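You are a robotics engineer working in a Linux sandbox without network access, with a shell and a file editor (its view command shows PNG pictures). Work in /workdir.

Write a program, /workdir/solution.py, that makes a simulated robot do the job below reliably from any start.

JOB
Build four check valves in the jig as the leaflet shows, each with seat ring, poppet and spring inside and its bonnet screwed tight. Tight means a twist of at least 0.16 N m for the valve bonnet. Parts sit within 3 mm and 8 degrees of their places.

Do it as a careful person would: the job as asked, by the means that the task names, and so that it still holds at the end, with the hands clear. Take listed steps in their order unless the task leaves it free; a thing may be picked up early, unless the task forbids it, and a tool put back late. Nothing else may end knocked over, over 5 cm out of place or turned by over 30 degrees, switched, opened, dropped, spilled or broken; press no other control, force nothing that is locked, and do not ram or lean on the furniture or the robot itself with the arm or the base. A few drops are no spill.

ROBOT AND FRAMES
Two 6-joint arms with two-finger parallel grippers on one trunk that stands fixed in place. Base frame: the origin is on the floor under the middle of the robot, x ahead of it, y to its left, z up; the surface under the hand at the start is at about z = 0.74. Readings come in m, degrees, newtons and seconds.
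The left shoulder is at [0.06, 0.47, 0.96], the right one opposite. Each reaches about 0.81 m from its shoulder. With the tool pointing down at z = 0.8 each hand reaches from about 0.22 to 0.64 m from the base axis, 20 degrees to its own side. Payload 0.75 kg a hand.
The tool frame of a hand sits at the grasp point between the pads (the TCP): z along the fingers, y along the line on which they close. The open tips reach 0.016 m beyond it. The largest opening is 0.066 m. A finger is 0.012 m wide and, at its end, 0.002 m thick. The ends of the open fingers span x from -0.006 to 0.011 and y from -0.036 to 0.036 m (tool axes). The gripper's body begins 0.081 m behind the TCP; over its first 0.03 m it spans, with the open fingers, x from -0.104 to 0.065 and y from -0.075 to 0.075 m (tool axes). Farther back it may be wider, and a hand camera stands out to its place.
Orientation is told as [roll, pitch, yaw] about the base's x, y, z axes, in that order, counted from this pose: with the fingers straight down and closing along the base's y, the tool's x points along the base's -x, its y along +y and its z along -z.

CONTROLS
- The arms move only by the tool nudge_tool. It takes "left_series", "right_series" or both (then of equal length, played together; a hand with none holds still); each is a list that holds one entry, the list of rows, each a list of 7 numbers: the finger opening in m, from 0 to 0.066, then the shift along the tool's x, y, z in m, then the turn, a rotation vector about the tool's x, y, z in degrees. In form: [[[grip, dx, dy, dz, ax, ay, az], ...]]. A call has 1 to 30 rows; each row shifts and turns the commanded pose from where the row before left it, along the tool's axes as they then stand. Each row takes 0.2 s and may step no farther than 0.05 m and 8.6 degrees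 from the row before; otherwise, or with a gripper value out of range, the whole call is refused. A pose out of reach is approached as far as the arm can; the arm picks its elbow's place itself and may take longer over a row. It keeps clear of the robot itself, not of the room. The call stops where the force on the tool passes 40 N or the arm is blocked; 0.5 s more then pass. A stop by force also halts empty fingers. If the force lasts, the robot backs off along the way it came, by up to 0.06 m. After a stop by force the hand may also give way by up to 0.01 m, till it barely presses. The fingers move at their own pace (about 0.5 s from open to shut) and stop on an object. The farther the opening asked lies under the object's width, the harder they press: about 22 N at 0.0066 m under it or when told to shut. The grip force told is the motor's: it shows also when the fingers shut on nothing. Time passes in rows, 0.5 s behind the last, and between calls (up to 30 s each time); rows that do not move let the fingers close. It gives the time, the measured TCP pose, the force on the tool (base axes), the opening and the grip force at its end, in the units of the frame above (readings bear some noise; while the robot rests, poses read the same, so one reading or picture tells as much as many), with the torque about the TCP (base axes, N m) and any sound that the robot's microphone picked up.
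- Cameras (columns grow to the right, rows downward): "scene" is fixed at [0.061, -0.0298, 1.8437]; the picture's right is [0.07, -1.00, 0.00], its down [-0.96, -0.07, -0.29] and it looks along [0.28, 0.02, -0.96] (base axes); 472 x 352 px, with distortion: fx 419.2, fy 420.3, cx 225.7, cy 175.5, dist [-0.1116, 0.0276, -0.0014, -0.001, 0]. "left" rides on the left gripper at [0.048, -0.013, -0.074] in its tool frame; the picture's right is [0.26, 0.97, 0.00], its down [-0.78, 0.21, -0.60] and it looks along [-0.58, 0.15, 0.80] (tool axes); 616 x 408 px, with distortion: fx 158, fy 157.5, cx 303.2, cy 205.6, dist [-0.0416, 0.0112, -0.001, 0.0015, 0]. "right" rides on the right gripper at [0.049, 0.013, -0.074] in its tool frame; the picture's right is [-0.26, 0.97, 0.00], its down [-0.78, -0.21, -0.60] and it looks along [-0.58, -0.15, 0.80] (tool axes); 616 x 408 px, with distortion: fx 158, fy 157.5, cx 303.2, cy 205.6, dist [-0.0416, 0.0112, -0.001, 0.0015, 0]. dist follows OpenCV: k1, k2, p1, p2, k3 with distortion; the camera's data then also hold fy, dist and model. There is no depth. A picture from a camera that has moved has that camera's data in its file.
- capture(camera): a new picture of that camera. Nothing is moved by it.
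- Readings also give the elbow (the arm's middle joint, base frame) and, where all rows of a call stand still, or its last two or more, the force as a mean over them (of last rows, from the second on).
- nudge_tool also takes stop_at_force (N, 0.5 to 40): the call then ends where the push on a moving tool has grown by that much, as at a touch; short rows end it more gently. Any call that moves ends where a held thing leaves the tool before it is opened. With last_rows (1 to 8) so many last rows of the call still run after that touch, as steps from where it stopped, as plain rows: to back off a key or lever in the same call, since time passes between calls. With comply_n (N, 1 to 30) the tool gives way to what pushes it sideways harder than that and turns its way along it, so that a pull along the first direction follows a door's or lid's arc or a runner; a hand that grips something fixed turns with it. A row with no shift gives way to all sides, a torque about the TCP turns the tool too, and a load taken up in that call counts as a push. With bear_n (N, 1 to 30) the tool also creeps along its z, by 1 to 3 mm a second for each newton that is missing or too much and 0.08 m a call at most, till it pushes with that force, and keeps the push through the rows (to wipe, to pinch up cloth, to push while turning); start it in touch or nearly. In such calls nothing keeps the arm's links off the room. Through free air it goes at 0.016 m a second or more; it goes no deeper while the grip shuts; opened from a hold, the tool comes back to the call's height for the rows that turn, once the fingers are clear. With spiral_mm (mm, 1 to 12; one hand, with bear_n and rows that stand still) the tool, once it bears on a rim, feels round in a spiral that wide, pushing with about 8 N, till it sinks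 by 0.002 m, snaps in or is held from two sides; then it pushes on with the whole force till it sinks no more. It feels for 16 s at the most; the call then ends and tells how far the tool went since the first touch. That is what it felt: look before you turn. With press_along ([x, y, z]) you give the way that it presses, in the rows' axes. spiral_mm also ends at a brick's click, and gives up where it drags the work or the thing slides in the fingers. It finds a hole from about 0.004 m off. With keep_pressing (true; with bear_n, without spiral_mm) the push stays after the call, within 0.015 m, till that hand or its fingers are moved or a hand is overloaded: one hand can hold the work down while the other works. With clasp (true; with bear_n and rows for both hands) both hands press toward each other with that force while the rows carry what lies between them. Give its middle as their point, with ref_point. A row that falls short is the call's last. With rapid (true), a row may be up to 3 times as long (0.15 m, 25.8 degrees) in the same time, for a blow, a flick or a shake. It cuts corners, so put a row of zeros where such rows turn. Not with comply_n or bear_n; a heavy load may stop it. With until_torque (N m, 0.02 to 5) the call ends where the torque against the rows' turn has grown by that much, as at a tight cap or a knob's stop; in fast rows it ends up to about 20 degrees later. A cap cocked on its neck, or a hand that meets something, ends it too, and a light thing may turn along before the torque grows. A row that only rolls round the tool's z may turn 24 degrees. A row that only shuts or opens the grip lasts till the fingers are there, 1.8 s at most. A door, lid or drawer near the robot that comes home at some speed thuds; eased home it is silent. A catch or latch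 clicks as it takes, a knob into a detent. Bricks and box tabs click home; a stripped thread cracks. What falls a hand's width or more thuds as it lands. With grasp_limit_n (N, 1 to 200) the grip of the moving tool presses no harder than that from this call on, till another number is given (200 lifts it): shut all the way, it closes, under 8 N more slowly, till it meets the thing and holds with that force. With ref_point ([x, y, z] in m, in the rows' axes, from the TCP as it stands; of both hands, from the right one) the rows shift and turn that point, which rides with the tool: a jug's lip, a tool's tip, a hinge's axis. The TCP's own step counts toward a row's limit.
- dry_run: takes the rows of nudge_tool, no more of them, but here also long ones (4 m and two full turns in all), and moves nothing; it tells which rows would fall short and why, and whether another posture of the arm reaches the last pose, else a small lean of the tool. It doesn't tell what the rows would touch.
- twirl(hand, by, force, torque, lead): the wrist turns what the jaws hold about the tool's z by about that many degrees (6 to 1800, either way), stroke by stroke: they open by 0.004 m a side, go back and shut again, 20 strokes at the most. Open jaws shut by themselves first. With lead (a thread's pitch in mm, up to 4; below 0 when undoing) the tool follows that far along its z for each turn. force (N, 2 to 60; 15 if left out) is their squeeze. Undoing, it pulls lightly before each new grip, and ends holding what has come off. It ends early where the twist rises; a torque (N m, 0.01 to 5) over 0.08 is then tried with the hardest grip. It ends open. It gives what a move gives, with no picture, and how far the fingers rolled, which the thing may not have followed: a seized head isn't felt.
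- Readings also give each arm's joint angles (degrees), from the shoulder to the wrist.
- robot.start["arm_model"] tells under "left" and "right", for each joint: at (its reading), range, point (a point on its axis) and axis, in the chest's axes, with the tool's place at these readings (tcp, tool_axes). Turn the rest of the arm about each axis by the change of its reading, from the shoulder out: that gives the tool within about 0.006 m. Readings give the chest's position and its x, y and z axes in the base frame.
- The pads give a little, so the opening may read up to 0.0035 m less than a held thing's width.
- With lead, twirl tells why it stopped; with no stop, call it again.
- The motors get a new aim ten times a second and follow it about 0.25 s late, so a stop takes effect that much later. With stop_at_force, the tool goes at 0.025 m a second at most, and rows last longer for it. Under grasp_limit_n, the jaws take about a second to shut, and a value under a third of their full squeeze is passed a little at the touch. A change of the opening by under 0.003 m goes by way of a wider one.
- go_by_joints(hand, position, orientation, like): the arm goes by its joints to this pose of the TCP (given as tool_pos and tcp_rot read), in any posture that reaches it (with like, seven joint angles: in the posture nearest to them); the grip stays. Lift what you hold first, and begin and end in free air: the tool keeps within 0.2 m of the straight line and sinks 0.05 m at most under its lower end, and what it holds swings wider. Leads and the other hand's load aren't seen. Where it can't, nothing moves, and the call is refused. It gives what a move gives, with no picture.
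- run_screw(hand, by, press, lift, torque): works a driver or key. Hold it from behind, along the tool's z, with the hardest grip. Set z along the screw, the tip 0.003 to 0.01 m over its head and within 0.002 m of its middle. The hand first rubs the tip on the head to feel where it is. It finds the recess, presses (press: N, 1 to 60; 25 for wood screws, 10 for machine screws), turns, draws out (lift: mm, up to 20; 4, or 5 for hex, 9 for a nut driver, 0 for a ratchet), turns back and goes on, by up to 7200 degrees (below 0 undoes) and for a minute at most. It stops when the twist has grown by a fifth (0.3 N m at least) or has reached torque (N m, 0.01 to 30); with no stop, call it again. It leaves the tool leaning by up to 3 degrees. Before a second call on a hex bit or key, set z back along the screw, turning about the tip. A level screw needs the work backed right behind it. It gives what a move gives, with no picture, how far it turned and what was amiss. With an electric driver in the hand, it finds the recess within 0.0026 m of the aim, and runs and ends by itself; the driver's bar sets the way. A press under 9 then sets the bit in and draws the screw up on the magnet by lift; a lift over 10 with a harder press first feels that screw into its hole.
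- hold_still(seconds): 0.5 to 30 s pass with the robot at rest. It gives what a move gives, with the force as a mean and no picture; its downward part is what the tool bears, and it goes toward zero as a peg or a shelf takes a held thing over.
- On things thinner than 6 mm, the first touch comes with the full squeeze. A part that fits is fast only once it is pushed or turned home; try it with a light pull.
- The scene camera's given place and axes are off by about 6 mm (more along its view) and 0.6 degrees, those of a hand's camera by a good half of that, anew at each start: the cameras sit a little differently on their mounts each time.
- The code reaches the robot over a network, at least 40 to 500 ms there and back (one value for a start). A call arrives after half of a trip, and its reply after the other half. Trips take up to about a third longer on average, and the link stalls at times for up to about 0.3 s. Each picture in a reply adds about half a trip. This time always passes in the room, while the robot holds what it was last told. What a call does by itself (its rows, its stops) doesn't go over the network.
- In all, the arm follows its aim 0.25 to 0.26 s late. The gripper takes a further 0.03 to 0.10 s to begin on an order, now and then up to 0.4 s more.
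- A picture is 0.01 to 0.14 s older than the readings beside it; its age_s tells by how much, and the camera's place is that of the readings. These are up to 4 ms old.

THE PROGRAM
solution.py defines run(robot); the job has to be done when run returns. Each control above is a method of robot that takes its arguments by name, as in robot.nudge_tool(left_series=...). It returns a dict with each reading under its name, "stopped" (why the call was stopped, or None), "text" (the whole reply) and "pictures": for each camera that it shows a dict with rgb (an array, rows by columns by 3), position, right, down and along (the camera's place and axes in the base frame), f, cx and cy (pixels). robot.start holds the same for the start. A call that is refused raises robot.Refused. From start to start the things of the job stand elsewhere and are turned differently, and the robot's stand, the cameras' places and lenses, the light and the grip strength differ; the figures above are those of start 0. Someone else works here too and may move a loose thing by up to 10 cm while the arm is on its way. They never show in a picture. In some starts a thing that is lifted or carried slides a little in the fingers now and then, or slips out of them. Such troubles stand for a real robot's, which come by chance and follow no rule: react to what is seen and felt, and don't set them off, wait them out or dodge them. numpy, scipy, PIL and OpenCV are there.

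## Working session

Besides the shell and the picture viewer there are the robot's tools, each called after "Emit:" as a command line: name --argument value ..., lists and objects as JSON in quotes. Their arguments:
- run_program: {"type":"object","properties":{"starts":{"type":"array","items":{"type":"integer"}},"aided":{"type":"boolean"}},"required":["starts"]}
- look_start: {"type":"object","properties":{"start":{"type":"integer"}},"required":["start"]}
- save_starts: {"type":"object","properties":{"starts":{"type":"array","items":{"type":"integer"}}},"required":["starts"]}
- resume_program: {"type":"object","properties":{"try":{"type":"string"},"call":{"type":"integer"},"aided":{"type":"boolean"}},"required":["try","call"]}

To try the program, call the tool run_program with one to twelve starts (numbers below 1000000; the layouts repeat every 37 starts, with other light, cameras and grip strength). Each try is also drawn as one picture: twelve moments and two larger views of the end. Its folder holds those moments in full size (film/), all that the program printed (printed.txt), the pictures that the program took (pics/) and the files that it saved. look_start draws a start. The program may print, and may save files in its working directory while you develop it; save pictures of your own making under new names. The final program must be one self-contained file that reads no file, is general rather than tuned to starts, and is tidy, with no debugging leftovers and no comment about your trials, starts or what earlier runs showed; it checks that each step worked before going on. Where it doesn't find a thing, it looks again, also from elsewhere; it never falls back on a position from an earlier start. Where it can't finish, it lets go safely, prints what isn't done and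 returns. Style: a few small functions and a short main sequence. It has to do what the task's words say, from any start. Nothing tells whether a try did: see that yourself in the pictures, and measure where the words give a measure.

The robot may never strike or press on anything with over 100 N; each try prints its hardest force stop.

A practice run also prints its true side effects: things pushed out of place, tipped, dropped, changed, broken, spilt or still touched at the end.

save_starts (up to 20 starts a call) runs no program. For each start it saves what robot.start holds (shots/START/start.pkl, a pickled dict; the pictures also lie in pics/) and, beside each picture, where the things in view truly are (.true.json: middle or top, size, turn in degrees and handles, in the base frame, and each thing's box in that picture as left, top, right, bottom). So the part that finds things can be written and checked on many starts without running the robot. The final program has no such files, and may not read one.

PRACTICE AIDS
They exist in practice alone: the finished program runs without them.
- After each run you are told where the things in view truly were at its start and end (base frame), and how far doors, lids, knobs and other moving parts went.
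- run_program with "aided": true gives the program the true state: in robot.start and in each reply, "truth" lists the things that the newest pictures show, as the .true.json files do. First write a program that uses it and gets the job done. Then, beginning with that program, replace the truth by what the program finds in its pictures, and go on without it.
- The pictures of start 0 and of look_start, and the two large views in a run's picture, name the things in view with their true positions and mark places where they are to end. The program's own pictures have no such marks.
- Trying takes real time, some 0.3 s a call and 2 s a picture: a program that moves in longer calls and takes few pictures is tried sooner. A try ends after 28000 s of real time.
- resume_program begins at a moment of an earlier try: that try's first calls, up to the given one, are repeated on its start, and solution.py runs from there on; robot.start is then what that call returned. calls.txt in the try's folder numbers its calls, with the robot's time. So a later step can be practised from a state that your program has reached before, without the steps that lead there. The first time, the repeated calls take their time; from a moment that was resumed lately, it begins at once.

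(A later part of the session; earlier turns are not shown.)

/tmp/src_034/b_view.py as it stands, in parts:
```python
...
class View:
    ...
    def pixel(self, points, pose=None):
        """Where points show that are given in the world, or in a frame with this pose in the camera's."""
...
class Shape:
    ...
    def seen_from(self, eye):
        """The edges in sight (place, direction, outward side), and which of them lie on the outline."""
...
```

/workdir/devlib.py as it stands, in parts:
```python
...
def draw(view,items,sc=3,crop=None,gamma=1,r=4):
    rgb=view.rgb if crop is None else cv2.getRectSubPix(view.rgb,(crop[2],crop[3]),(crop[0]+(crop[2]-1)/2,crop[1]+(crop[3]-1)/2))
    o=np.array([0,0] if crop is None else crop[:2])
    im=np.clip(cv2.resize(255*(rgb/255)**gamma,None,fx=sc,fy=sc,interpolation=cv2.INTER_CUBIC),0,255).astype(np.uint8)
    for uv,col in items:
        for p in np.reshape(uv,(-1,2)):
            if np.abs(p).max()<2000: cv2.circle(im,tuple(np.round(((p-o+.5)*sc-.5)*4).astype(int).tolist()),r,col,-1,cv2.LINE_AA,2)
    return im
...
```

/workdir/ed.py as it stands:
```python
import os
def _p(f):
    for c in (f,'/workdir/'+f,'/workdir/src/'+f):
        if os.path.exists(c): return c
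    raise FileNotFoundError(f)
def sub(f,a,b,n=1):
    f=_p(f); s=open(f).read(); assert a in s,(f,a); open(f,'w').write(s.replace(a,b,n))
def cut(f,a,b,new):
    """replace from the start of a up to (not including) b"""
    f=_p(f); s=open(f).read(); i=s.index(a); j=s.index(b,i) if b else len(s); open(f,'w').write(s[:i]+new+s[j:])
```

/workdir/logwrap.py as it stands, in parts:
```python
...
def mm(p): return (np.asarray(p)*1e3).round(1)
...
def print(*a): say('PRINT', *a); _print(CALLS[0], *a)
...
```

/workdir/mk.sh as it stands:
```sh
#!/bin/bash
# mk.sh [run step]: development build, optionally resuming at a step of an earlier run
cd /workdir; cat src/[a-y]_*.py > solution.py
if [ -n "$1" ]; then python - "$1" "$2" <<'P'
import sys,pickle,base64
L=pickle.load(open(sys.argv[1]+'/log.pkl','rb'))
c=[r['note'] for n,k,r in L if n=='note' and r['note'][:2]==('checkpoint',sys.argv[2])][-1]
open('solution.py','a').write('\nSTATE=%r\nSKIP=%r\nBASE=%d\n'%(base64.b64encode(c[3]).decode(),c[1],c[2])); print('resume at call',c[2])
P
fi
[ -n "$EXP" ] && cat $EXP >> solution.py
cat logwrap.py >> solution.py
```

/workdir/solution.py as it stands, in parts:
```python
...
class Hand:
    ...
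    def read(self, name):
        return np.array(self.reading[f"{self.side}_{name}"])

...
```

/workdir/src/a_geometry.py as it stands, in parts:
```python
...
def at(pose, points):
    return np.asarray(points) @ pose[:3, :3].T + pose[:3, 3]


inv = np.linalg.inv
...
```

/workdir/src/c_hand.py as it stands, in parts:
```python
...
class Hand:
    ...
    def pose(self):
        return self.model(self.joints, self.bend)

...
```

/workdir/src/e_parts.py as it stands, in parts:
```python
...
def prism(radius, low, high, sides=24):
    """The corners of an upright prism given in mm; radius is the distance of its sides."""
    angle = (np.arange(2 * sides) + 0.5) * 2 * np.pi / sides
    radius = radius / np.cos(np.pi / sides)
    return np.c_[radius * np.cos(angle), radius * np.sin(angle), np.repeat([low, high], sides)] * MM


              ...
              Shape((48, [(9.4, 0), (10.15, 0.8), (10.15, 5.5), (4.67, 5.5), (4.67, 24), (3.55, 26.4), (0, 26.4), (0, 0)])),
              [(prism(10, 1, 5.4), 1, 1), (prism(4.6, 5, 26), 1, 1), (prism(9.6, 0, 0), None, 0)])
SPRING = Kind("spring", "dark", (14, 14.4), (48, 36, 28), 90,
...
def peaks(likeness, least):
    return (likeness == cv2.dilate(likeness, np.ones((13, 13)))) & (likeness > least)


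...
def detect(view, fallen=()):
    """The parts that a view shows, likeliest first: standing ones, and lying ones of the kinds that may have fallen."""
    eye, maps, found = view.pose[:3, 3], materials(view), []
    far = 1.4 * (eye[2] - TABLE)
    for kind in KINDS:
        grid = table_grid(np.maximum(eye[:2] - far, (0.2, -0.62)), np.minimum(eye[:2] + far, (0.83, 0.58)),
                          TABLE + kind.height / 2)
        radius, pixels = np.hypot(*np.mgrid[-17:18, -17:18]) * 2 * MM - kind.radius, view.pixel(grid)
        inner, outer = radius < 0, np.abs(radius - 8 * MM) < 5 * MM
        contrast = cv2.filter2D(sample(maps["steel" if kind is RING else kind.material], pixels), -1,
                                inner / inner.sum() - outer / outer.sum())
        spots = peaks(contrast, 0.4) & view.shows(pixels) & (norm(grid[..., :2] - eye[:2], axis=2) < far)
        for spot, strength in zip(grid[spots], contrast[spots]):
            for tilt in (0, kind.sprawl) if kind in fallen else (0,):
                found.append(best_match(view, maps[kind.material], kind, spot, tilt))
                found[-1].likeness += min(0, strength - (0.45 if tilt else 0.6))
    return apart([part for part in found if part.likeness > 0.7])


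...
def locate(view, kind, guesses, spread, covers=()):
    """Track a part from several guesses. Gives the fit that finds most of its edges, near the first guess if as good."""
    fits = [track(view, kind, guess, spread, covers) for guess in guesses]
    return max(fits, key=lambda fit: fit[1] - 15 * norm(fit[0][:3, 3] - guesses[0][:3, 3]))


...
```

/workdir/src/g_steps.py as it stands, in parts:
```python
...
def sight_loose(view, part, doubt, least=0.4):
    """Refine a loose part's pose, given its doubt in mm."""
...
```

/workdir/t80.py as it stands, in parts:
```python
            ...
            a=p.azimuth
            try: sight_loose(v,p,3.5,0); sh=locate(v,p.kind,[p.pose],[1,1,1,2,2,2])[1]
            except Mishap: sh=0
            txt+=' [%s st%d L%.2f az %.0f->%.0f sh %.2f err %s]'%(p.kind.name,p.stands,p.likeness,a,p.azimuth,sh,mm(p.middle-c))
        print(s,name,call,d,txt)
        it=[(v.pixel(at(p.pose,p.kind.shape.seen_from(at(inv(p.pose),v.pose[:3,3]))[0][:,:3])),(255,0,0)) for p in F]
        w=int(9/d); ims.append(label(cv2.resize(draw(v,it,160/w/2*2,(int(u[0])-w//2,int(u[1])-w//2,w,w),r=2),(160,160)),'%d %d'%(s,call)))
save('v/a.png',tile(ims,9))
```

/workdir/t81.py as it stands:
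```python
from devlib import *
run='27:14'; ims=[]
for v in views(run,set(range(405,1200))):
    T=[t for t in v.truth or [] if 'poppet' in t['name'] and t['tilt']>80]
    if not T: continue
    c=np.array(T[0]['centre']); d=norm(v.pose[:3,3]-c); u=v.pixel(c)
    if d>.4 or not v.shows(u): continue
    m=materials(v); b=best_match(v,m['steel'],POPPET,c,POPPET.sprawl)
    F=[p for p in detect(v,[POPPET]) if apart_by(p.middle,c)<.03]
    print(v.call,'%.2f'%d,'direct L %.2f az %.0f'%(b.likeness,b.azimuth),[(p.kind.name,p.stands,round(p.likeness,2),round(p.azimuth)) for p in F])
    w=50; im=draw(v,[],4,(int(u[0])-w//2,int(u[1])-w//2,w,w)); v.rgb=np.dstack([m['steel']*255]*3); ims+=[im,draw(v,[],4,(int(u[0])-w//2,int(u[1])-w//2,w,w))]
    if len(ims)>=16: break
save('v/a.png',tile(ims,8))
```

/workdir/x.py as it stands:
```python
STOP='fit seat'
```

View /workdir/v/a.png

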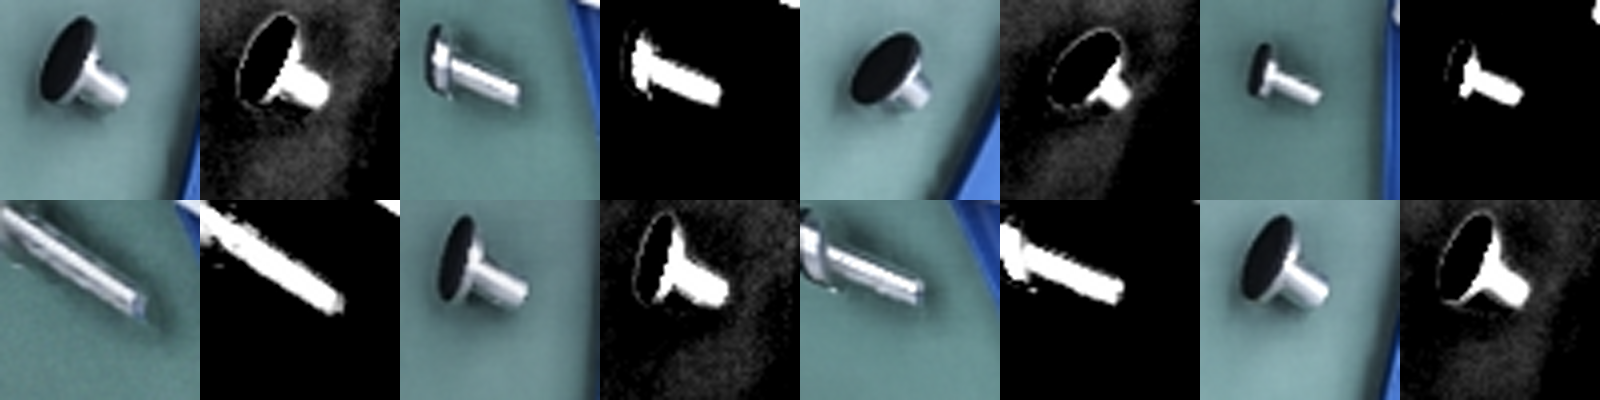

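```bash
cd /workdir && python - <<'E'
from ed import *
sub('e_parts.py','[(prism(10, 1, 5.4), 1, 1), (prism(4.6, 5, 26), 1, 1), (prism(9.6, 0, 0), None, 0)]','[(prism(10, 1.5, 5.4), 1, 1), (prism(4.6, 5, 26), 1, 1), (prism(9.8, 0, 1.5), None, 0)]')
sub('e_parts.py','spots = peaks(contrast, 0.4)','spots = peaks(contrast, 0.25 if kind in fallen else 0.4)')
sub('e_parts.py','(0.45 if tilt else 0.6)','(0.35 if tilt else 0.6)')
sub('t81.py',"    w=50;","""    p=b
    try: sight_loose(v,p,3.5,0)
    except Mishap: pass
    print('    ',round(p.azimuth),mm(p.middle-c),'%.2f'%locate(v,p.kind,[p.pose],[1,1,1,2,2,2])[1])
    it=[(v.pixel(at(p.pose,p.kind.shape.seen_from(at(inv(p.pose),v.pose[:3,3]))[0][:,:3])),(255,0,0))]
    w=50;""")
sub('t81.py',"im=draw(v,[],4","im=draw(v,it,4")
E
python t81.py
```

```text
441 0.29 direct L 0.81 az 55 [('poppet', np.False_, 0.82, 55)]
     51 [-7.  -4.3  1.9] 0.57
443 0.32 direct L 0.86 az 50 [('poppet', np.False_, 0.86, 50)]
     53 [-8.5 -4.1 -0.7] 0.70
469 0.34 direct L 0.78 az 55 [('spring', np.True_, 0.77, 0)]
     56 [-6.8 -2.9  0.4] 0.68
471 0.29 direct L 0.89 az 55 [('poppet', np.False_, 0.89, 55)]
     46 [-5.9 -5.1 -1.2] 0.49
485 0.39 direct L 0.59 az -120 []
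     -120 [-4.4  4.9  1.4] 0.34
497 0.28 direct L 0.87 az 55 [('poppet', np.False_, 0.88, 55)]
     53 [-7.3 -3.7  1.3] 0.52
499 0.36 direct L 0.71 az -125 [('poppet', np.False_, 0.8, 50)]
     -124 [-4.6 -0.1  3.8] 0.44
525 0.29 direct L 0.84 az 55 [('poppet', np.False_, 0.85, 55)]
     54 [-7.2 -3.8  1.9] 0.60
```

View /workdir/v/a.png

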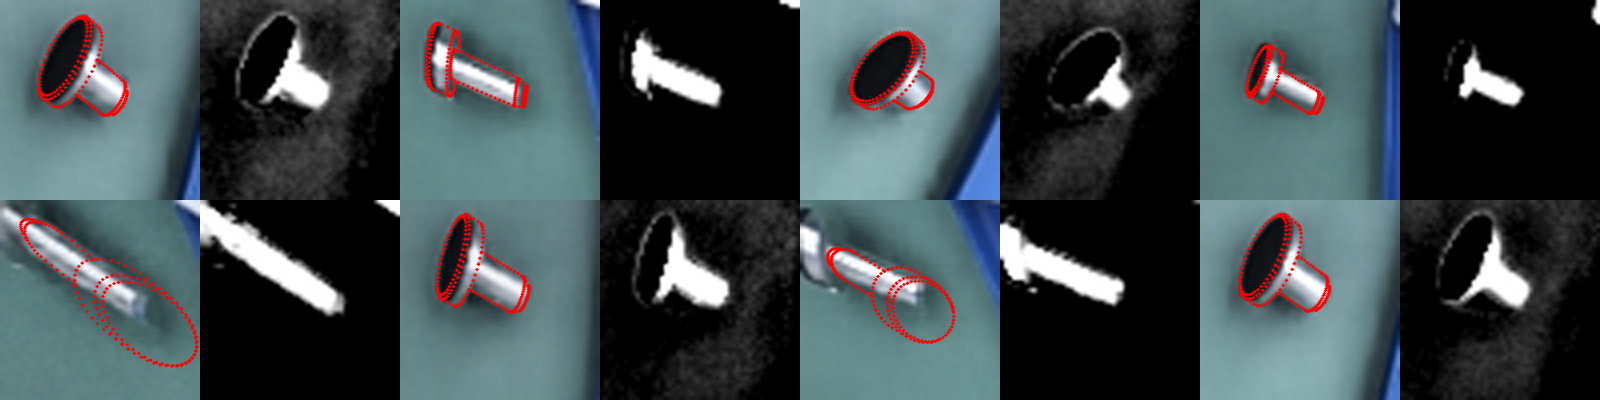

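```bash
cd /workdir && echo NOSCREW=1 > x.py && EXP=x.py ./mk.sh && python -c "import ast;ast.parse(open('solution.py').read())" && cp -r src /tmp/src_035
```

```text
(no output)
```

Emit:
run_program --starts '[13,14,15,16,17,18,19,20,21,22,23,24]' --aided true

```text
start 13: the program ran to its end; ended at 4945 s after 2895 calls; force stops 1, the hardest at 50 N; side effects: none; picture: runs/035_start13/film.png
truly, at the start (base frame, m): valve body middle [0.379, 0.19, 0.764], turned -88.0 degrees; valve body middle [0.33, -0.005, 0.76], turned -90.0 degrees; valve body middle [0.544, 0.386, 0.76], turned 87.0 degrees; valve body middle [0.484, 0.387, 0.76], turned 76.0 degrees; seat ring middle [0.57, -0.235, 0.744], turned 71.0 degrees; seat ring middle [0.285, -0.059, 0.744], turned -139.0 degrees; seat ring middle [0.358, -0.411, 0.744], turned 179.0 degrees; seat ring middle [0.547, 0.07, 0.744], turned -27.0 degrees; poppet middle [0.408, -0.033, 0.753], turned -158.0 degrees; poppet middle [0.355, -0.088, 0.753], turned 175.0 degrees; poppet middle [0.497, -0.216, 0.757], turned 127.0 degrees; poppet middle [0.438, -0.191, 0.757], turned 159.0 degrees; valve spring middle [0.306, -0.118, 0.75], turned 91.0 degrees; valve spring middle [0.694, -0.246, 0.75], turned -136.0 degrees; valve spring middle [0.473, -0.391, 0.75], turned 77.0 degrees; valve spring middle [0.428, -0.246, 0.754], turned -148.0 degrees
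truly, at the end (base frame, m): valve body middle [0.474, 0.022, 0.772], turned -90.0 degrees; valve body middle [0.474, -0.042, 0.772], turned -90.0 degrees; valve body middle [0.475, 0.086, 0.772], turned 90.0 degrees; valve body middle [0.475, -0.106, 0.772], turned 90.0 degrees; valve bonnet middle [0.475, -0.106, 0.807], turned 140.0 degrees; valve bonnet middle [0.475, 0.086, 0.81], turned -78.0 degrees; valve bonnet middle [0.474, 0.022, 0.807], turned 38.0 degrees; valve bonnet middle [0.474, -0.042, 0.807], turned 142.0 degrees; blue kit tray middle [0.423, -0.266, 0.746], turned -90.0 degrees; short divider strip middle [0.368, -0.525, 0.771], turned -90.0 degrees; short divider strip middle [0.406, -0.525, 0.771], turned -90.0 degrees; black kit tray middle [0.424, 0.245, 0.746], turned -90.0 degrees; short divider strip middle [0.444, -0.525, 0.771], turned -90.0 degrees; long divider strip middle [0.482, -0.525, 0.771], turned -90.0 degrees; strip rack middle [0.444, -0.525, 0.753], turned -90.0 degrees; long divider strip middle [0.52, -0.525, 0.771], turned -90.0 degrees
120 trying again: the seat ring is no longer where it was
374 trying again: the body does not go in
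663 trying again: the seat ring does not go in
912 trying again: the seat ring does not go in
1059 trying again: the seat ring does not go in
1192 trying again: the seat ring does not go in
1208 trying again: stopped in row 1 (right hand): the force on the tool passed its limit at 50 N (the readings are from after the stop); the commanded pose is now the measured one
1213 trying again: there is no longer room to grip the seat ring from this side
1217 trying again: there is no longer room to grip the seat ring from this side
1369 trying again: the seat ring does not go in
1464 trying again: stopped in row 5 (right hand): the held thing left the tool; the commanded pose is now the measured one
1579 trying again: there is no longer room to grip the seat ring from this side
1902 trying again: stopped in row 5 (right hand): the held thing left the tool; the commanded pose is now the measured one
2670 trying again: the bonnet does not go in
2819 trying again: the bonnet does not go in

start 14: the program ran to its end; ended at 3289 s after 2586 calls; force stops 0; side effects: none; picture: runs/035_start14/film.png
truly, at the start (base frame, m): valve body middle [0.404, 0.045, 0.76], turned 55.0 degrees; valve body middle [0.293, 0.003, 0.76], turned -152.0 degrees; valve body middle [0.315, 0.423, 0.76], turned 88.0 degrees; valve body middle [0.288, 0.079, 0.76], turned -19.0 degrees; seat ring middle [0.303, -0.143, 0.748], turned 9.0 degrees; seat ring middle [0.311, -0.07, 0.744], turned 105.0 degrees; seat ring middle [0.303, -0.224, 0.748], turned 128.0 degrees; seat ring middle [0.546, 0.132, 0.744], turned 81.0 degrees; poppet middle [0.355, -0.066, 0.753], turned 130.0 degrees; poppet middle [0.339, 0.09, 0.753], turned -14.0 degrees; poppet middle [0.384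, -0.284, 0.757], turned -78.0 degrees; poppet middle [0.546, 0.036, 0.753], turned -63.0 degrees; valve spring middle [0.493, -0.352, 0.75], turned 172.0 degrees; valve spring middle [0.599, -0.374, 0.75], turned 128.0 degrees; valve spring middle [0.43, -0.139, 0.754], turned -1.0 degrees; valve spring middle [0.39, -0.36, 0.75], turned -30.0 degrees
truly, at the end (base frame, m): valve body middle [0.474, 0.136, 0.772], turned 90.0 degrees; valve body middle [0.474, 0.007, 0.772], turned -150.0 degrees; valve body middle [0.474, 0.072, 0.772], turned 90.0 degrees; valve body middle [0.474, -0.055, 0.772], turned -30.0 degrees; seat ring middle [0.327, -0.15, 0.748], turned 3.0 degrees; seat ring middle [0.315, -0.045, 0.744], turned 106.0 degrees; seat ring middle [0.318, -0.217, 0.748], turned 142.0 degrees; seat ring middle [0.474, 0.007, 0.77], turned 80.0 degrees; poppet middle [0.355, -0.066, 0.753], turned 130.0 degrees; poppet middle [0.339, 0.09, 0.753], turned -14.0 degrees; poppet middle [0.382, -0.283, 0.757], turned -78.0 degrees; poppet middle [0.343, 0.034, 0.753], turned -93.0 degrees; valve spring middle [0.493, -0.352, 0.75], turned 172.0 degrees; valve spring middle [0.599, -0.374, 0.75], turned 128.0 degrees; valve spring middle [0.428, -0.138, 0.754], turned -1.0 degrees; valve spring middle [0.39, -0.36, 0.75], turned -30.0 degrees
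265 trying again: the body does not go in
333 trying again: stopped in row 13 (right hand): the held thing left the tool; the commanded pose is now the measured one
592 trying again: the seat ring does not go in
807 trying again: the seat ring does not go in
966 trying again: the seat ring does not go in
1125 trying again: the seat ring does not go in
1278 trying again: the seat ring does not go in
1435 trying again: the seat ring does not go in
1585 trying again: the seat ring does not go in
1761 trying again: the seat ring does not go in
1924 trying again: the seat ring does not go in
2077 trying again: the seat ring does not go in
2245 trying again: the seat ring does not go in
2404 trying again: the seat ring does not go in
2565 trying again: the seat ring does not go in
2565 stopped: the seat ring does not go in
2565 not done: valve 1 from the right lacks seat ring, poppet, spring, bonnet, tightening; valve 2 from the right lacks poppet, spring, bonnet, tightening; valve 3 from the right lacks seat ring, poppet, spring, bonnet, tightening; valve 4 from the right lacks seat ring, poppet, spring, bonnet, tightening

start 15: the program ran to its end; ended at 1645 s after 808 calls; force stops 0; side effects: none; picture: runs/035_start15/film.png
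truly, at the start (base frame, m): valve body middle [0.384, 0.073, 0.76], turned 48.0 degrees; valve body middle [0.491, 0.3, 0.764], turned 112.0 degrees; valve body middle [0.766, 0.3, 0.76], turned -21.0 degrees; valve body middle [0.416, 0.202, 0.764], turned 121.0 degrees; seat ring middle [0.401, -0.132, 0.744], turned -86.0 degrees; seat ring middle [0.461, -0.023, 0.744], turned -24.0 degrees; seat ring middle [0.374, -0.41, 0.744], turned 104.0 degrees; seat ring middle [0.54, -0.213, 0.748], turned -121.0 degrees; poppet middle [0.446, -0.396, 0.753], turned 60.0 degrees; poppet middle [0.734, -0.333, 0.753], turned 163.0 degrees; poppet middle [0.447, -0.152, 0.753], turned -83.0 degrees; poppet middle [0.749, -0.373, 0.753], turned 89.0 degrees; valve spring middle [0.633, -0.278, 0.754], turned 98.0 degrees; valve spring middle [0.574, -0.403, 0.75], turned 163.0 degrees; valve spring middle [0.434, -0.062, 0.75], turned -165.0 degrees; valve bonnet middle [0.468, 0.114, 0.763], turned -119.0 degrees
truly, at the end (base frame, m): valve body middle [0.574, 0.023, 0.772], turned 30.0 degrees; valve body middle [0.574, -0.042, 0.772], turned 29.0 degrees; valve body middle [0.766, 0.3, 0.76], turned -21.0 degrees; valve body middle [0.574, 0.086, 0.772], turned 90.0 degrees; seat ring middle [0.401, -0.132, 0.744], turned -86.0 degrees; seat ring middle [0.461, -0.023, 0.744], turned -24.0 degrees; seat ring middle [0.374, -0.41, 0.744], turned 104.0 degrees; seat ring middle [0.54, -0.213, 0.748], turned -121.0 degrees; poppet middle [0.446, -0.396, 0.753], turned 60.0 degrees; poppet middle [0.734, -0.333, 0.753], turned 163.0 degrees; poppet middle [0.447, -0.152, 0.753], turned -83.0 degrees; poppet middle [0.749, -0.373, 0.753], turned 89.0 degrees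; valve spring middle [0.633, -0.278, 0.754], turned 98.0 degrees; valve spring middle [0.574, -0.403, 0.75], turned 163.0 degrees; valve spring middle [0.434, -0.062, 0.75], turned -165.0 degrees; valve bonnet middle [0.468, 0.114, 0.763], turned -119.0 degrees
94 trying again: the body is no longer where it was
194 trying again: the body is no longer where it was
802 stopped: no body is to be found within reach
802 not done: valve 1 from the right lacks body, seat ring, poppet, spring, bonnet, tightening; valve 2 from the right lacks seat ring, poppet, spring, bonnet, tightening; valve 3 from the right lacks seat ring, poppet, spring, bonnet, tightening; valve 4 from the right lacks seat ring, poppet, spring, bonnet, tightening

start 16: the program ran to its end; ended at 671 s after 390 calls; force stops 0; side effects: cv seat is still touched; picture: runs/035_start16/film.png
truly, at the start (base frame, m): valve body middle [0.552, 0.009, 0.76], turned -34.0 degrees; valve body middle [0.402, -0.091, 0.76], turned -53.0 degrees; valve body middle [0.455, 0.19, 0.764], turned -20.0 degrees; valve body middle [0.321, 0.165, 0.764], turned -63.0 degrees; seat ring middle [0.342, -0.456, 0.744], turned -63.0 degrees; seat ring middle [0.441, -0.391, 0.748], turned 178.0 degrees; seat ring middle [0.375, 0.028, 0.744], turned -36.0 degrees; seat ring middle [0.296, -0.078, 0.744], turned 172.0 degrees; poppet middle [0.438, -0.277, 0.757], turned 3.0 degrees; poppet middle [0.289, -0.453, 0.753], turned -174.0 degrees; poppet middle [0.324, -0.017, 0.753], turned -122.0 degrees; poppet middle [0.657, -0.337, 0.753], turned 146.0 degrees; valve spring middle [0.291, -0.13, 0.75], turned -111.0 degrees; valve spring middle [0.528, -0.267, 0.754], turned 160.0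 degrees; valve spring middle [0.476, -0.446, 0.75], turned -94.0 degrees; valve spring middle [0.274, -0.35, 0.75], turned -77.0 degrees
truly, at the end (base frame, m): valve body middle [0.475, -0.028, 0.772], turned -90.0 degrees; valve body middle [0.475, -0.092, 0.772], turned -30.0 degrees; valve body middle [0.474, 0.037, 0.772], turned -30.0 degrees; valve body middle [0.474, -0.156, 0.772], turned -90.0 degrees; seat ring middle [0.342, -0.456, 0.744], turned -63.0 degrees; seat ring middle [0.441, -0.391, 0.748], turned 178.0 degrees; seat ring middle [0.337, 0.071, 0.744], turned -35.0 degrees; seat ring middle [0.476, -0.026, 0.853], turned 173.0 degrees; poppet middle [0.438, -0.277, 0.757], turned 3.0 degrees; poppet middle [0.289, -0.453, 0.753], turned -174.0 degrees; poppet middle [0.324, -0.017, 0.753], turned -122.0 degrees; valve spring middle [0.291, -0.13, 0.75], turned -111.0 degrees; valve spring middle [0.528, -0.267, 0.754], turned 160.0 degrees; valve spring middle [0.476, -0.446, 0.75], turned -94.0 degrees; valve spring middle [0.274, -0.35, 0.75], turned -77.0 degrees; valve bonnet middle [0.288, 0.312, 0.763], turned -72.0 degrees
89 trying again: the spring is no longer where it was
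366 trying again: the way is out of the right arm's reach
368 trying again: the way is out of the right arm's reach
370 trying again: the way is out of the right arm's reach
371 trying again: the way is out of the right arm's reach
372 trying again: the way is out of the right arm's reach
373 trying again: the way is out of the right arm's reach
374 trying again: the way is out of the right arm's reach
375 trying again: the way is out of the right arm's reach
376 trying again: the way is out of the right arm's reach
377 trying again: the way is out of the right arm's reach
378 trying again: the way is out of the right arm's reach
379 trying again: the way is out of the right arm's reach
379 stopped: the way is out of the right arm's reach
379 not done: valve 1 from the right lacks seat ring, poppet, spring, bonnet, tightening; valve 2 from the right lacks seat ring, poppet, spring, bonnet, tightening; valve 3 from the right lacks seat ring, poppet, spring, bonnet, tightening; valve 4 from the right lacks seat ring, poppet, spring, bonnet, tightening
379 trying again: the way is out of the right arm's reach
380 trying again: the way is out of the right arm's reach
381 trying again: the way is out of the right arm's reach
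382 trying again: the way is out of the right arm's reach
383 trying again: the way is out of the right arm's reach
384 trying again: the way is out of the right arm's reach
385 trying again: the way is out of the right arm's reach
386 trying again: the way is out of the right arm's reach
387 trying again: the way is out of the right arm's reach
388 trying again: the way is out of the right arm's reach
389 trying again: the way is out of the right arm's reach
390 trying again: the way is out of the right arm's reach
390 the hands could not be parked: the way is out of the right arm's reach

start 17: the program ran to its end; ended at 2717 s after 2234 calls; force stops 0; side effects: none; picture: runs/035_start17/film.png
truly, at the start (base frame, m): valve body middle [0.594, 0.171, 0.76], turned -69.0 degrees; valve body middle [0.39, 0.014, 0.76], turned 81.0 degrees; valve body middle [0.375, 0.148, 0.76], turned -83.0 degrees; valve body middle [0.413, 0.421, 0.76], turned -136.0 degrees; seat ring middle [0.325, -0.151, 0.744], turned 41.0 degrees; seat ring middle [0.457, 0.089, 0.744], turned 111.0 degrees; seat ring middle [0.435, -0.075, 0.744], turned -168.0 degrees; seat ring middle [0.6, 0.1, 0.744], turned -109.0 degrees; poppet middle [0.442, 0.145, 0.753], turned 92.0 degrees; poppet middle [0.379, -0.049, 0.753], turned -110.0 degrees; poppet middle [0.326, -0.082, 0.753], turned -2.0 degrees; poppet middle [0.701, -0.304, 0.753], turned 107.0 degrees; valve spring middle [0.53, -0.253, 0.754], turned 166.0 degrees; valve spring middle [0.666, -0.346, 0.75], turned 144.0 degrees; valve spring middle [0.387, -0.089, 0.75], turned -77.0 degrees; valve spring middle [0.43, -0.333, 0.75], turned 44.0 degrees
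truly, at the end (base frame, m): valve body middle [0.524, 0.008, 0.772], turned -90.0 degrees; valve body middle [0.524, -0.056, 0.772], turned 90.0 degrees; valve body middle [0.524, 0.136, 0.772], turned -90.0 degrees; valve body middle [0.524, 0.072, 0.772], turned -148.0 degrees; seat ring middle [0.329, -0.155, 0.744], turned 45.0 degrees; seat ring middle [0.458, 0.095, 0.744], turned 108.0 degrees; seat ring middle [0.437, -0.073, 0.744], turned 179.0 degrees; seat ring middle [0.418, 0.064, 0.744], turned -149.0 degrees; poppet middle [0.442, 0.145, 0.753], turned 92.0 degrees; poppet middle [0.379, -0.049, 0.753], turned -110.0 degrees; poppet middle [0.326, -0.082, 0.753], turned -2.0 degrees; poppet middle [0.701, -0.304, 0.753], turned 107.0 degrees; valve spring middle [0.53, -0.253, 0.754], turned 166.0 degrees; valve spring middle [0.666, -0.346, 0.75], turned 144.0 degrees; valve spring middle [0.387, -0.089, 0.75], turned -77.0 degrees; valve spring middle [0.43, -0.333, 0.75], turned 44.0 degrees
346 trying again: the body does not go in
566 trying again: the seat ring does not go in
719 trying again: the seat ring does not go in
867 trying again: the seat ring does not go in
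1016 trying again: the seat ring does not go in
1167 trying again: the seat ring does not go in
1322 trying again: the seat ring does not go in
1472 trying again: the seat ring does not go in
1621 trying again: the seat ring does not go in
1770 trying again: the seat ring does not go in
1919 trying again: the seat ring does not go in
2067 trying again: the seat ring does not go in
2213 trying again: the seat ring does not go in
2213 stopped: the seat ring does not go in
2213 not done: valve 1 from the right lacks seat ring, poppet, spring, bonnet, tightening; valve 2 from the right lacks seat ring, poppet, spring, bonnet, tightening; valve 3 from the right lacks seat ring, poppet, spring, bonnet, tightening; valve 4 from the right lacks seat ring, poppet, spring, bonnet, tightening

start 18: the program ran to its end; ended at 2772 s after 1776 calls; force stops 2, the hardest at 51 N; side effects: none; picture: runs/035_start18/film.png
truly, at the start (base frame, m): valve body middle [0.354, -0.116, 0.76], turned 112.0 degrees; valve body middle [0.291, -0.155, 0.76], turned -70.0 degrees; valve body middle [0.296, -0.004, 0.76], turned 142.0 degrees; valve body middle [0.274, 0.277, 0.76], turned -138.0 degrees; seat ring middle [0.256, -0.327, 0.744], turned -79.0 degrees; seat ring middle [0.472, -0.327, 0.748], turned -95.0 degrees; seat ring middle [0.648, -0.46, 0.744], turned -65.0 degrees; seat ring middle [0.543, -0.377, 0.748], turned -133.0 degrees; poppet middle [0.322, -0.207, 0.753], turned -49.0 degrees; poppet middle [0.425, -0.43, 0.757], turned -90.0 degrees; poppet middle [0.564, -0.121, 0.753], turned -58.0 degrees; poppet middle [0.559, -0.221, 0.753], turned -150.0 degrees; valve spring middle [0.487, -0.423, 0.754], turned -155.0 degrees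; valve spring middle [0.37, -0.202, 0.75], turned -107.0 degrees; valve spring middle [0.428, -0.523, 0.75], turned 37.0 degrees; valve spring middle [0.6, -0.353, 0.75], turned 120.0 degrees
truly, at the end (base frame, m): valve body middle [0.475, -0.014, 0.772], turned 90.0 degrees; valve body middle [0.475, -0.078, 0.772], turned -90.0 degrees; valve body middle [0.474, -0.141, 0.772], turned 150.0 degrees; valve body middle [0.473, -0.206, 0.772], turned -150.0 degrees; seat ring middle [0.253, -0.328, 0.744], turned -77.0 degrees; seat ring middle [0.48, -0.327, 0.748], turned -71.0 degrees; seat ring middle [0.644, -0.468, 0.744], turned -69.0 degrees; seat ring middle [0.547, -0.382, 0.748], turned -134.0 degrees; poppet middle [0.322, -0.207, 0.753], turned -49.0 degrees; poppet middle [0.427, -0.432, 0.757], turned -90.0 degrees; poppet middle [0.297, -0.08, 0.753], turned -37.0 degrees; poppet middle [0.392, -0.161, 0.753], turned -151.0 degrees; valve spring middle [0.488, -0.425, 0.754], turned -155.0 degrees; valve spring middle [0.37, -0.202, 0.75], turned -107.0 degrees; valve spring middle [0.428, -0.523, 0.75], turned 37.0 degrees; valve spring middle [0.6, -0.353, 0.75], turned 120.0 degrees
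412 trying again: the seat ring does not go in
572 trying again: the seat ring does not go in
724 trying again: the seat ring does not go in
739 trying again: stopped in row 1 (right hand): the force on the tool passed its limit at 51 N (the readings are from after the stop); the commanded pose is now the measured one
893 trying again: the seat ring does not go in
1049 trying again: the seat ring does not go in
1081 trying again: the seat ring was not gripped well
1236 trying again: the seat ring does not go in
1406 trying again: the seat ring does not go in
1571 trying again: the seat ring does not go in
1739 trying again: the seat ring does not go in
1754 trying again: stopped in row 1 (right hand): the force on the tool passed its limit at 46 N (the readings are from after the stop); the commanded pose is now the measured one
1754 stopped: stopped in row 1 (right hand): the force on the tool passed its limit at 46 N (the readings are from after the stop); the commanded pose is now the measured one
1754 not done: valve 1 from the right lacks seat ring, poppet, spring, bonnet, tightening; valve 2 from the right lacks seat ring, poppet, spring, bonnet, tightening; valve 3 from the right lacks seat ring, poppet, spring, bonnet, tightening; valve 4 from the right lacks seat ring, poppet, spring, bonnet, tightening

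start 19: the program ran to its end; ended at 4911 s after 3552 calls; force stops 0; side effects: tr plug c was pushed out of place; tr blue hose was pushed out of place; picture: runs/035_start19/film.png
truly, at the start (base frame, m): valve body middle [0.484, 0.169, 0.764], turned -35.0 degrees; valve body middle [0.346, 0.008, 0.76], turned 139.0 degrees; valve body middle [0.497, 0.274, 0.764], turned -100.0 degrees; valve body middle [0.426, -0.023, 0.76], turned -45.0 degrees; seat ring middle [0.51, -0.308, 0.748], turned 176.0 degrees; seat ring middle [0.311, -0.137, 0.744], turned 61.0 degrees; seat ring middle [0.402, -0.471, 0.744], turned -69.0 degrees; seat ring middle [0.324, -0.282, 0.744], turned 63.0 degrees; poppet middle [0.35, -0.06, 0.753], turned -92.0 degrees; poppet middle [0.365, -0.162, 0.753], turned 131.0 degrees; poppet middle [0.432, -0.343, 0.757], turned 63.0 degrees; poppet middle [0.451, 0.029, 0.753], turned -98.0 degrees; valve spring middle [0.596, -0.176, 0.75], turned 96.0 degrees; valve spring middle [0.396, -0.391, 0.754], turned 49.0 degrees; valve spring middle [0.405, -0.115, 0.75], turned 88.0 degrees; valve spring middle [0.504, -0.45, 0.75], turned 162.0 degrees
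truly, at the end (base frame, m): valve body middle [0.524, 0.036, 0.772], turned -30.0 degrees; valve body middle [0.524, -0.092, 0.772], turned 150.0 degrees; valve body middle [0.525, -0.156, 0.772], turned -90.0 degrees; valve body middle [0.525, -0.028, 0.772], turned -30.0 degrees; poppet middle [0.49, -0.036, 0.76], turned -108.0 degrees; poppet middle [0.528, -0.026, 0.789], turned 144.0 degrees; poppet middle [0.446, -0.337, 0.757], turned 47.0 degrees; poppet middle [0.45, 0.034, 0.753], turned -101.0 degrees; valve spring middle [0.427, -0.078, 0.75], turned 137.0 degrees; valve spring middle [0.4, -0.393, 0.754], turned 48.0 degrees; valve spring middle [0.405, -0.115, 0.75], turned 88.0 degrees; valve spring middle [0.504, -0.45, 0.75], turned 162.0 degrees; valve bonnet middle [0.373, 0.221, 0.767], turned 11.0 degrees; valve bonnet middle [0.586, 0.205, 0.767], turned -100.0 degrees; valve bonnet middle [0.393, 0.056, 0.763], turned 152.0 degrees; valve bonnet middle [0.32, 0.078, 0.763], turned -47.0 degrees
truly, parts that move: red air tap turns from 0 (shut) to -90 (open) degrees: 0 at the start, 0 to 0 on the way, 0 at the end
380 trying again: the seat ring does not go in
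535 trying again: the seat ring does not go in
690 trying again: the seat ring does not go in
842 trying again: the seat ring does not go in
939 trying again: stopped in row 1 (right hand): the held thing left the tool; the commanded pose is now the measured one
1034 trying again: stopped in row 9 (left hand): the held thing left the tool; the commanded pose is now the measured one
1259 trying again: the seat ring does not go in
1390 trying again: the seat ring does not go in
1533 trying again: the seat ring does not go in
1685 trying again: the seat ring does not go in
1828 trying again: the seat ring does not go in
1974 trying again: the seat ring does not go in
2150 trying again: the seat ring does not go in
2294 trying again: the seat ring does not go in
2440 trying again: the seat ring does not go in
2591 trying again: stopped in row 1 (right hand): the held thing left the tool; the commanded pose is now the measured one
3012 trying again: the poppet does not rest in its place
3059 trying again: the poppet is no longer where it was
3069 trying again: the poppet is no longer where it was
3112 trying again: the poppet is no longer where it was
3255 trying again: the poppet does not go in
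3396 trying again: the poppet does not go in
3455 trying again: the poppet does not rest in its place
3470 trying again: the poppet is no longer where it was
3477 trying again: the poppet is no longer where it was
3521 trying again: the poppet is no longer where it was
3534 trying again: the poppet is no longer where it was
3547 trying again: the poppet is no longer where it was
3547 stopped: the poppet is no longer where it was
3547 not done: valve 1 from the right lacks poppet, spring, bonnet, tightening; valve 2 from the right lacks poppet, spring, bonnet, tightening; valve 3 from the right lacks poppet, spring, bonnet, tightening; valve 4 from the right lacks poppet, spring, bonnet, tightening

start 20: the program ran to its end; ended at 1884 s after 1264 calls; force stops 9, the hardest at 55 N; side effects: none; picture: runs/035_start20/film.png
truly, at the start (base frame, m): valve body middle [0.356, 0.063, 0.76], turned 133.0 degrees; valve body middle [0.646, 0.337, 0.76], turned -42.0 degrees; valve body middle [0.444, 0.27, 0.764], turned -166.0 degrees; valve body middle [0.368, 0.424, 0.76], turned -59.0 degrees; seat ring middle [0.552, 0.047, 0.744], turned -156.0 degrees; seat ring middle [0.265, -0.254, 0.744], turned -113.0 degrees; seat ring middle [0.412, 0.054, 0.744], turned 97.0 degrees; seat ring middle [0.277, -0.297, 0.744], turned 95.0 degrees; poppet middle [0.35, -0.073, 0.753], turned -154.0 degrees; poppet middle [0.54, -0.158, 0.757], turned 122.0 degrees; poppet middle [0.351, -0.36, 0.753], turned 159.0 degrees; poppet middle [0.535, -0.265, 0.757], turned -75.0 degrees; valve spring middle [0.41, -0.148, 0.754], turned 96.0 degrees; valve spring middle [0.307, -0.091, 0.75], turned -15.0 degrees; valve spring middle [0.449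, -0.355, 0.75], turned 26.0 degrees; valve spring middle [0.518, -0.105, 0.75], turned -39.0 degrees
truly, at the end (base frame, m): valve body middle [0.474, 0.008, 0.772], turned 149.0 degrees; valve body middle [0.474, -0.056, 0.772], turned -91.0 degrees; valve body middle [0.474, 0.136, 0.772], turned -151.0 degrees; valve body middle [0.474, 0.072, 0.772], turned -30.0 degrees; seat ring middle [0.474, 0.008, 0.77], turned 169.0 degrees; seat ring middle [0.27, -0.257, 0.744], turned -126.0 degrees; seat ring middle [0.412, 0.054, 0.744], turned 97.0 degrees; seat ring middle [0.278, -0.296, 0.744], turned 106.0 degrees; poppet middle [0.35, -0.073, 0.753], turned -154.0 degrees; poppet middle [0.351, -0.36, 0.753], turned 159.0 degrees; poppet middle [0.536, -0.265, 0.757], turned -75.0 degrees; valve spring middle [0.411, -0.148, 0.754], turned 96.0 degrees; valve spring middle [0.307, -0.091, 0.75], turned -15.0 degrees; valve spring middle [0.449, -0.355, 0.75], turned 26.0 degrees; valve bonnet middle [0.359, 0.17, 0.763], turned -138.0 degrees; valve bonnet middle [0.287, 0.081, 0.763], turned -31.0 degrees
 the measured one
593 trying again: the way is out of the left arm's reach
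620 trying again: the seat ring was not gripped well
652 trying again: the fingers do not get down round the seat ring
653 trying again: the right arm did not get where it was sent
838 trying again: the seat ring does not go in
996 trying again: the seat ring does not go in
1009 trying again: stopped in row 1 (right hand): the force on the tool passed its limit at 40 N (the readings are from after the stop); the commanded pose is now the measured one
1022 trying again: stopped in row 1 (right hand): the force on the tool passed its limit at 48 N (the readings are from after the stop); the commanded pose is now the measured one
1035 trying again: stopped in row 1 (right hand): the force on the tool passed its limit at 48 N (the readings are from after the stop); the commanded pose is now the measured one
1048 trying again: stopped in row 1 (right hand): the force on the tool passed its limit at 46 N (the readings are from after the stop); the commanded pose is now the measured one
1061 trying again: stopped in row 1 (right hand): the force on the tool passed its limit at 43 N (the readings are from after the stop); the commanded pose is now the measured one
1074 trying again: stopped in row 1 (right hand): the force on the tool passed its limit at 48 N (the readings are from after the stop); the commanded pose is now the measured one
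1087 trying again: stopped in row 1 (right hand): the force on the tool passed its limit at 41 N (the readings are from after the stop); the commanded pose is now the measured one
1100 trying again: stopped in row 1 (right hand): the force on the tool passed its limit at 55 N (the readings are from after the stop); the commanded pose is now the measured one
1242 trying again: the seat ring does not go in
1256 trying again: stopped in row 1 (right hand): the force on the tool passed its limit at 40 N (the readings are from after the stop); the commanded pose is now the measured one
1256 stopped: stopped in row 1 (right hand): the force on the tool passed its limit at 40 N (the readings are from after the stop); the commanded pose is now the measured one
1256 not done: valve 1 from the right lacks seat ring, poppet, spring, bonnet, tightening; valve 2 from the right lacks poppet, spring, bonnet, tightening; valve 3 from the right lacks seat ring, poppet, spring, bonnet, tightening; valve 4 from the right lacks seat ring, poppet, spring, bonnet, tightening

start 21: the program ran to its end; ended at 7148 s after 4134 calls; force stops 0; side effects: none; picture: runs/035_start21/film.png
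truly, at the start (base frame, m): valve body middle [0.601, 0.144, 0.76], turned 176.0 degrees; valve body middle [0.384, 0.337, 0.764], turned 53.0 degrees; valve body middle [0.398, 0.095, 0.76], turned -41.0 degrees; valve body middle [0.538, 0.269, 0.764], turned -10.0 degrees; seat ring middle [0.649, -0.341, 0.744], turned -170.0 degrees; seat ring middle [0.422, -0.02, 0.744], turned -42.0 degrees; seat ring middle [0.656, -0.246, 0.744], turned -114.0 degrees; seat ring middle [0.34, 0.08, 0.744], turned 150.0 degrees; poppet middle [0.413, -0.07, 0.753], turned -25.0 degrees; poppet middle [0.448, 0.034, 0.753], turned -31.0 degrees; poppet middle [0.431, -0.177, 0.757], turned -50.0 degrees; poppet middle [0.612, -0.048, 0.753], turned 15.0 degrees; valve spring middle [0.586, -0.138, 0.754], turned 161.0 degrees; valve spring middle [0.439, -0.37, 0.75], turned 149.0 degrees; valve spring middle [0.36, -0.235, 0.754], turned 167.0 degrees; valve spring middle [0.328, -0.112, 0.75], turned -41.0 degrees
truly, at the end (base frame, m): valve body middle [0.523, -0.056, 0.772], turned 90.0 degrees; valve body middle [0.524, 0.136, 0.772], turned 30.0 degrees; valve body middle [0.524, 0.008, 0.772], turned -30.0 degrees; valve body middle [0.524, 0.073, 0.772], turned -30.0 degrees; seat ring middle [0.74, -0.281, 0.744], turned -70.0 degrees; poppet middle [0.413, -0.07, 0.753], turned -25.0 degrees; poppet middle [0.448, 0.034, 0.753], turned -31.0 degrees; poppet middle [0.431, -0.177, 0.757], turned -50.0 degrees; poppet middle [0.612, -0.048, 0.753], turned 15.0 degrees; valve spring middle [0.586, -0.138, 0.754], turned 161.0 degrees; valve spring middle [0.439, -0.37, 0.75], turned 149.0 degrees; valve spring middle [0.36, -0.235, 0.754], turned 167.0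 degrees; valve spring middle [0.328, -0.112, 0.75], turned -41.0 degrees; valve bonnet middle [0.318, 0.351, 0.763], turned 135.0 degrees; valve bonnet middle [0.35, 0.423, 0.763], turned -168.0 degrees; valve bonnet middle [0.453, 0.328, 0.767], turned -44.0 degrees
91 trying again: the poppet is no longer where it was
104 trying again: the poppet is no longer where it was
176 trying again: the poppet is no longer where it was
220 trying again: the poppet is no longer where it was
382 trying again: the poppet is no longer where it was
620 trying again: the seat ring does not go in
769 trying again: the seat ring does not go in
923 trying again: the seat ring does not go in
1070 trying again: the seat ring does not go in
1230 trying again: the seat ring does not go in
1253 trying again: the seat ring is no longer where it was
1384 trying again: the seat ring does not go in
1532 trying again: the seat ring does not go in
1711 trying again: the seat ring does not go in
1857 trying again: the seat ring does not go in
1882 trying again: the seat ring was not gripped well
2113 trying again: the seat ring does not go in
2255 trying again: the seat ring does not go in
2395 trying again: the seat ring does not go in
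2572 trying again: the seat ring does not go in
2724 trying again: the seat ring does not go in
2873 trying again: the seat ring does not go in
2955 trying again: the way is out of the right arm's reach
3179 trying again: the way is out of the right arm's reach
3291 trying again: the way is out of the right arm's reach
3402 trying again: the way is out of the right arm's reach
3512 trying again: the way is out of the right arm's reach
3624 trying again: the way is out of the right arm's reach
3736 trying again: the way is out of the right arm's reach
3845 trying again: the way is out of the right arm's reach
3956 trying again: the way is out of the right arm's reach
4029 trying again: the poppet stands after all
4045 trying again: the way is out of the right arm's reach
4119 trying again: the poppet is no longer where it was
4129 trying again: the poppet is no longer where it was
4129 stopped: the poppet is no longer where it was
4129 not done: valve 1 from the right lacks poppet, spring, bonnet, tightening; valve 2 from the right lacks poppet, spring, bonnet, tightening; valve 3 from the right lacks poppet, spring, bonnet, tightening; valve 4 from the right lacks seat ring, poppet, spring, bonnet, tightening

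start 22: the program ran to its end; ended at 5076 s after 4296 calls; force stops 0; side effects: none; picture: runs/035_start22/film.png
truly, at the start (base frame, m): valve body middle [0.53, 0.226, 0.764], turned 105.0 degrees; valve body middle [0.335, 0.41, 0.76], turned -139.0 degrees; valve body middle [0.605, -0.034, 0.76], turned -173.0 degrees; valve body middle [0.412, 0.09, 0.76], turned -140.0 degrees; seat ring middle [0.398, 0.034, 0.744], turned -45.0 degrees; seat ring middle [0.316, -0.201, 0.744], turned -18.0 degrees; seat ring middle [0.39, -0.1, 0.744], turned 169.0 degrees; seat ring middle [0.435, -0.028, 0.744], turned -71.0 degrees; poppet middle [0.695, -0.227, 0.753], turned -122.0 degrees; poppet middle [0.375, -0.362, 0.753], turned 8.0 degrees; poppet middle [0.583, -0.28, 0.757], turned -67.0 degrees; poppet middle [0.453, -0.274, 0.757], turned 89.0 degrees; valve spring middle [0.539, -0.29, 0.754], turned 79.0 degrees; valve spring middle [0.675, -0.296, 0.75], turned -87.0 degrees; valve spring middle [0.456, -0.341, 0.75], turned 99.0 degrees; valve spring middle [0.306, -0.274, 0.75], turned -165.0 degrees
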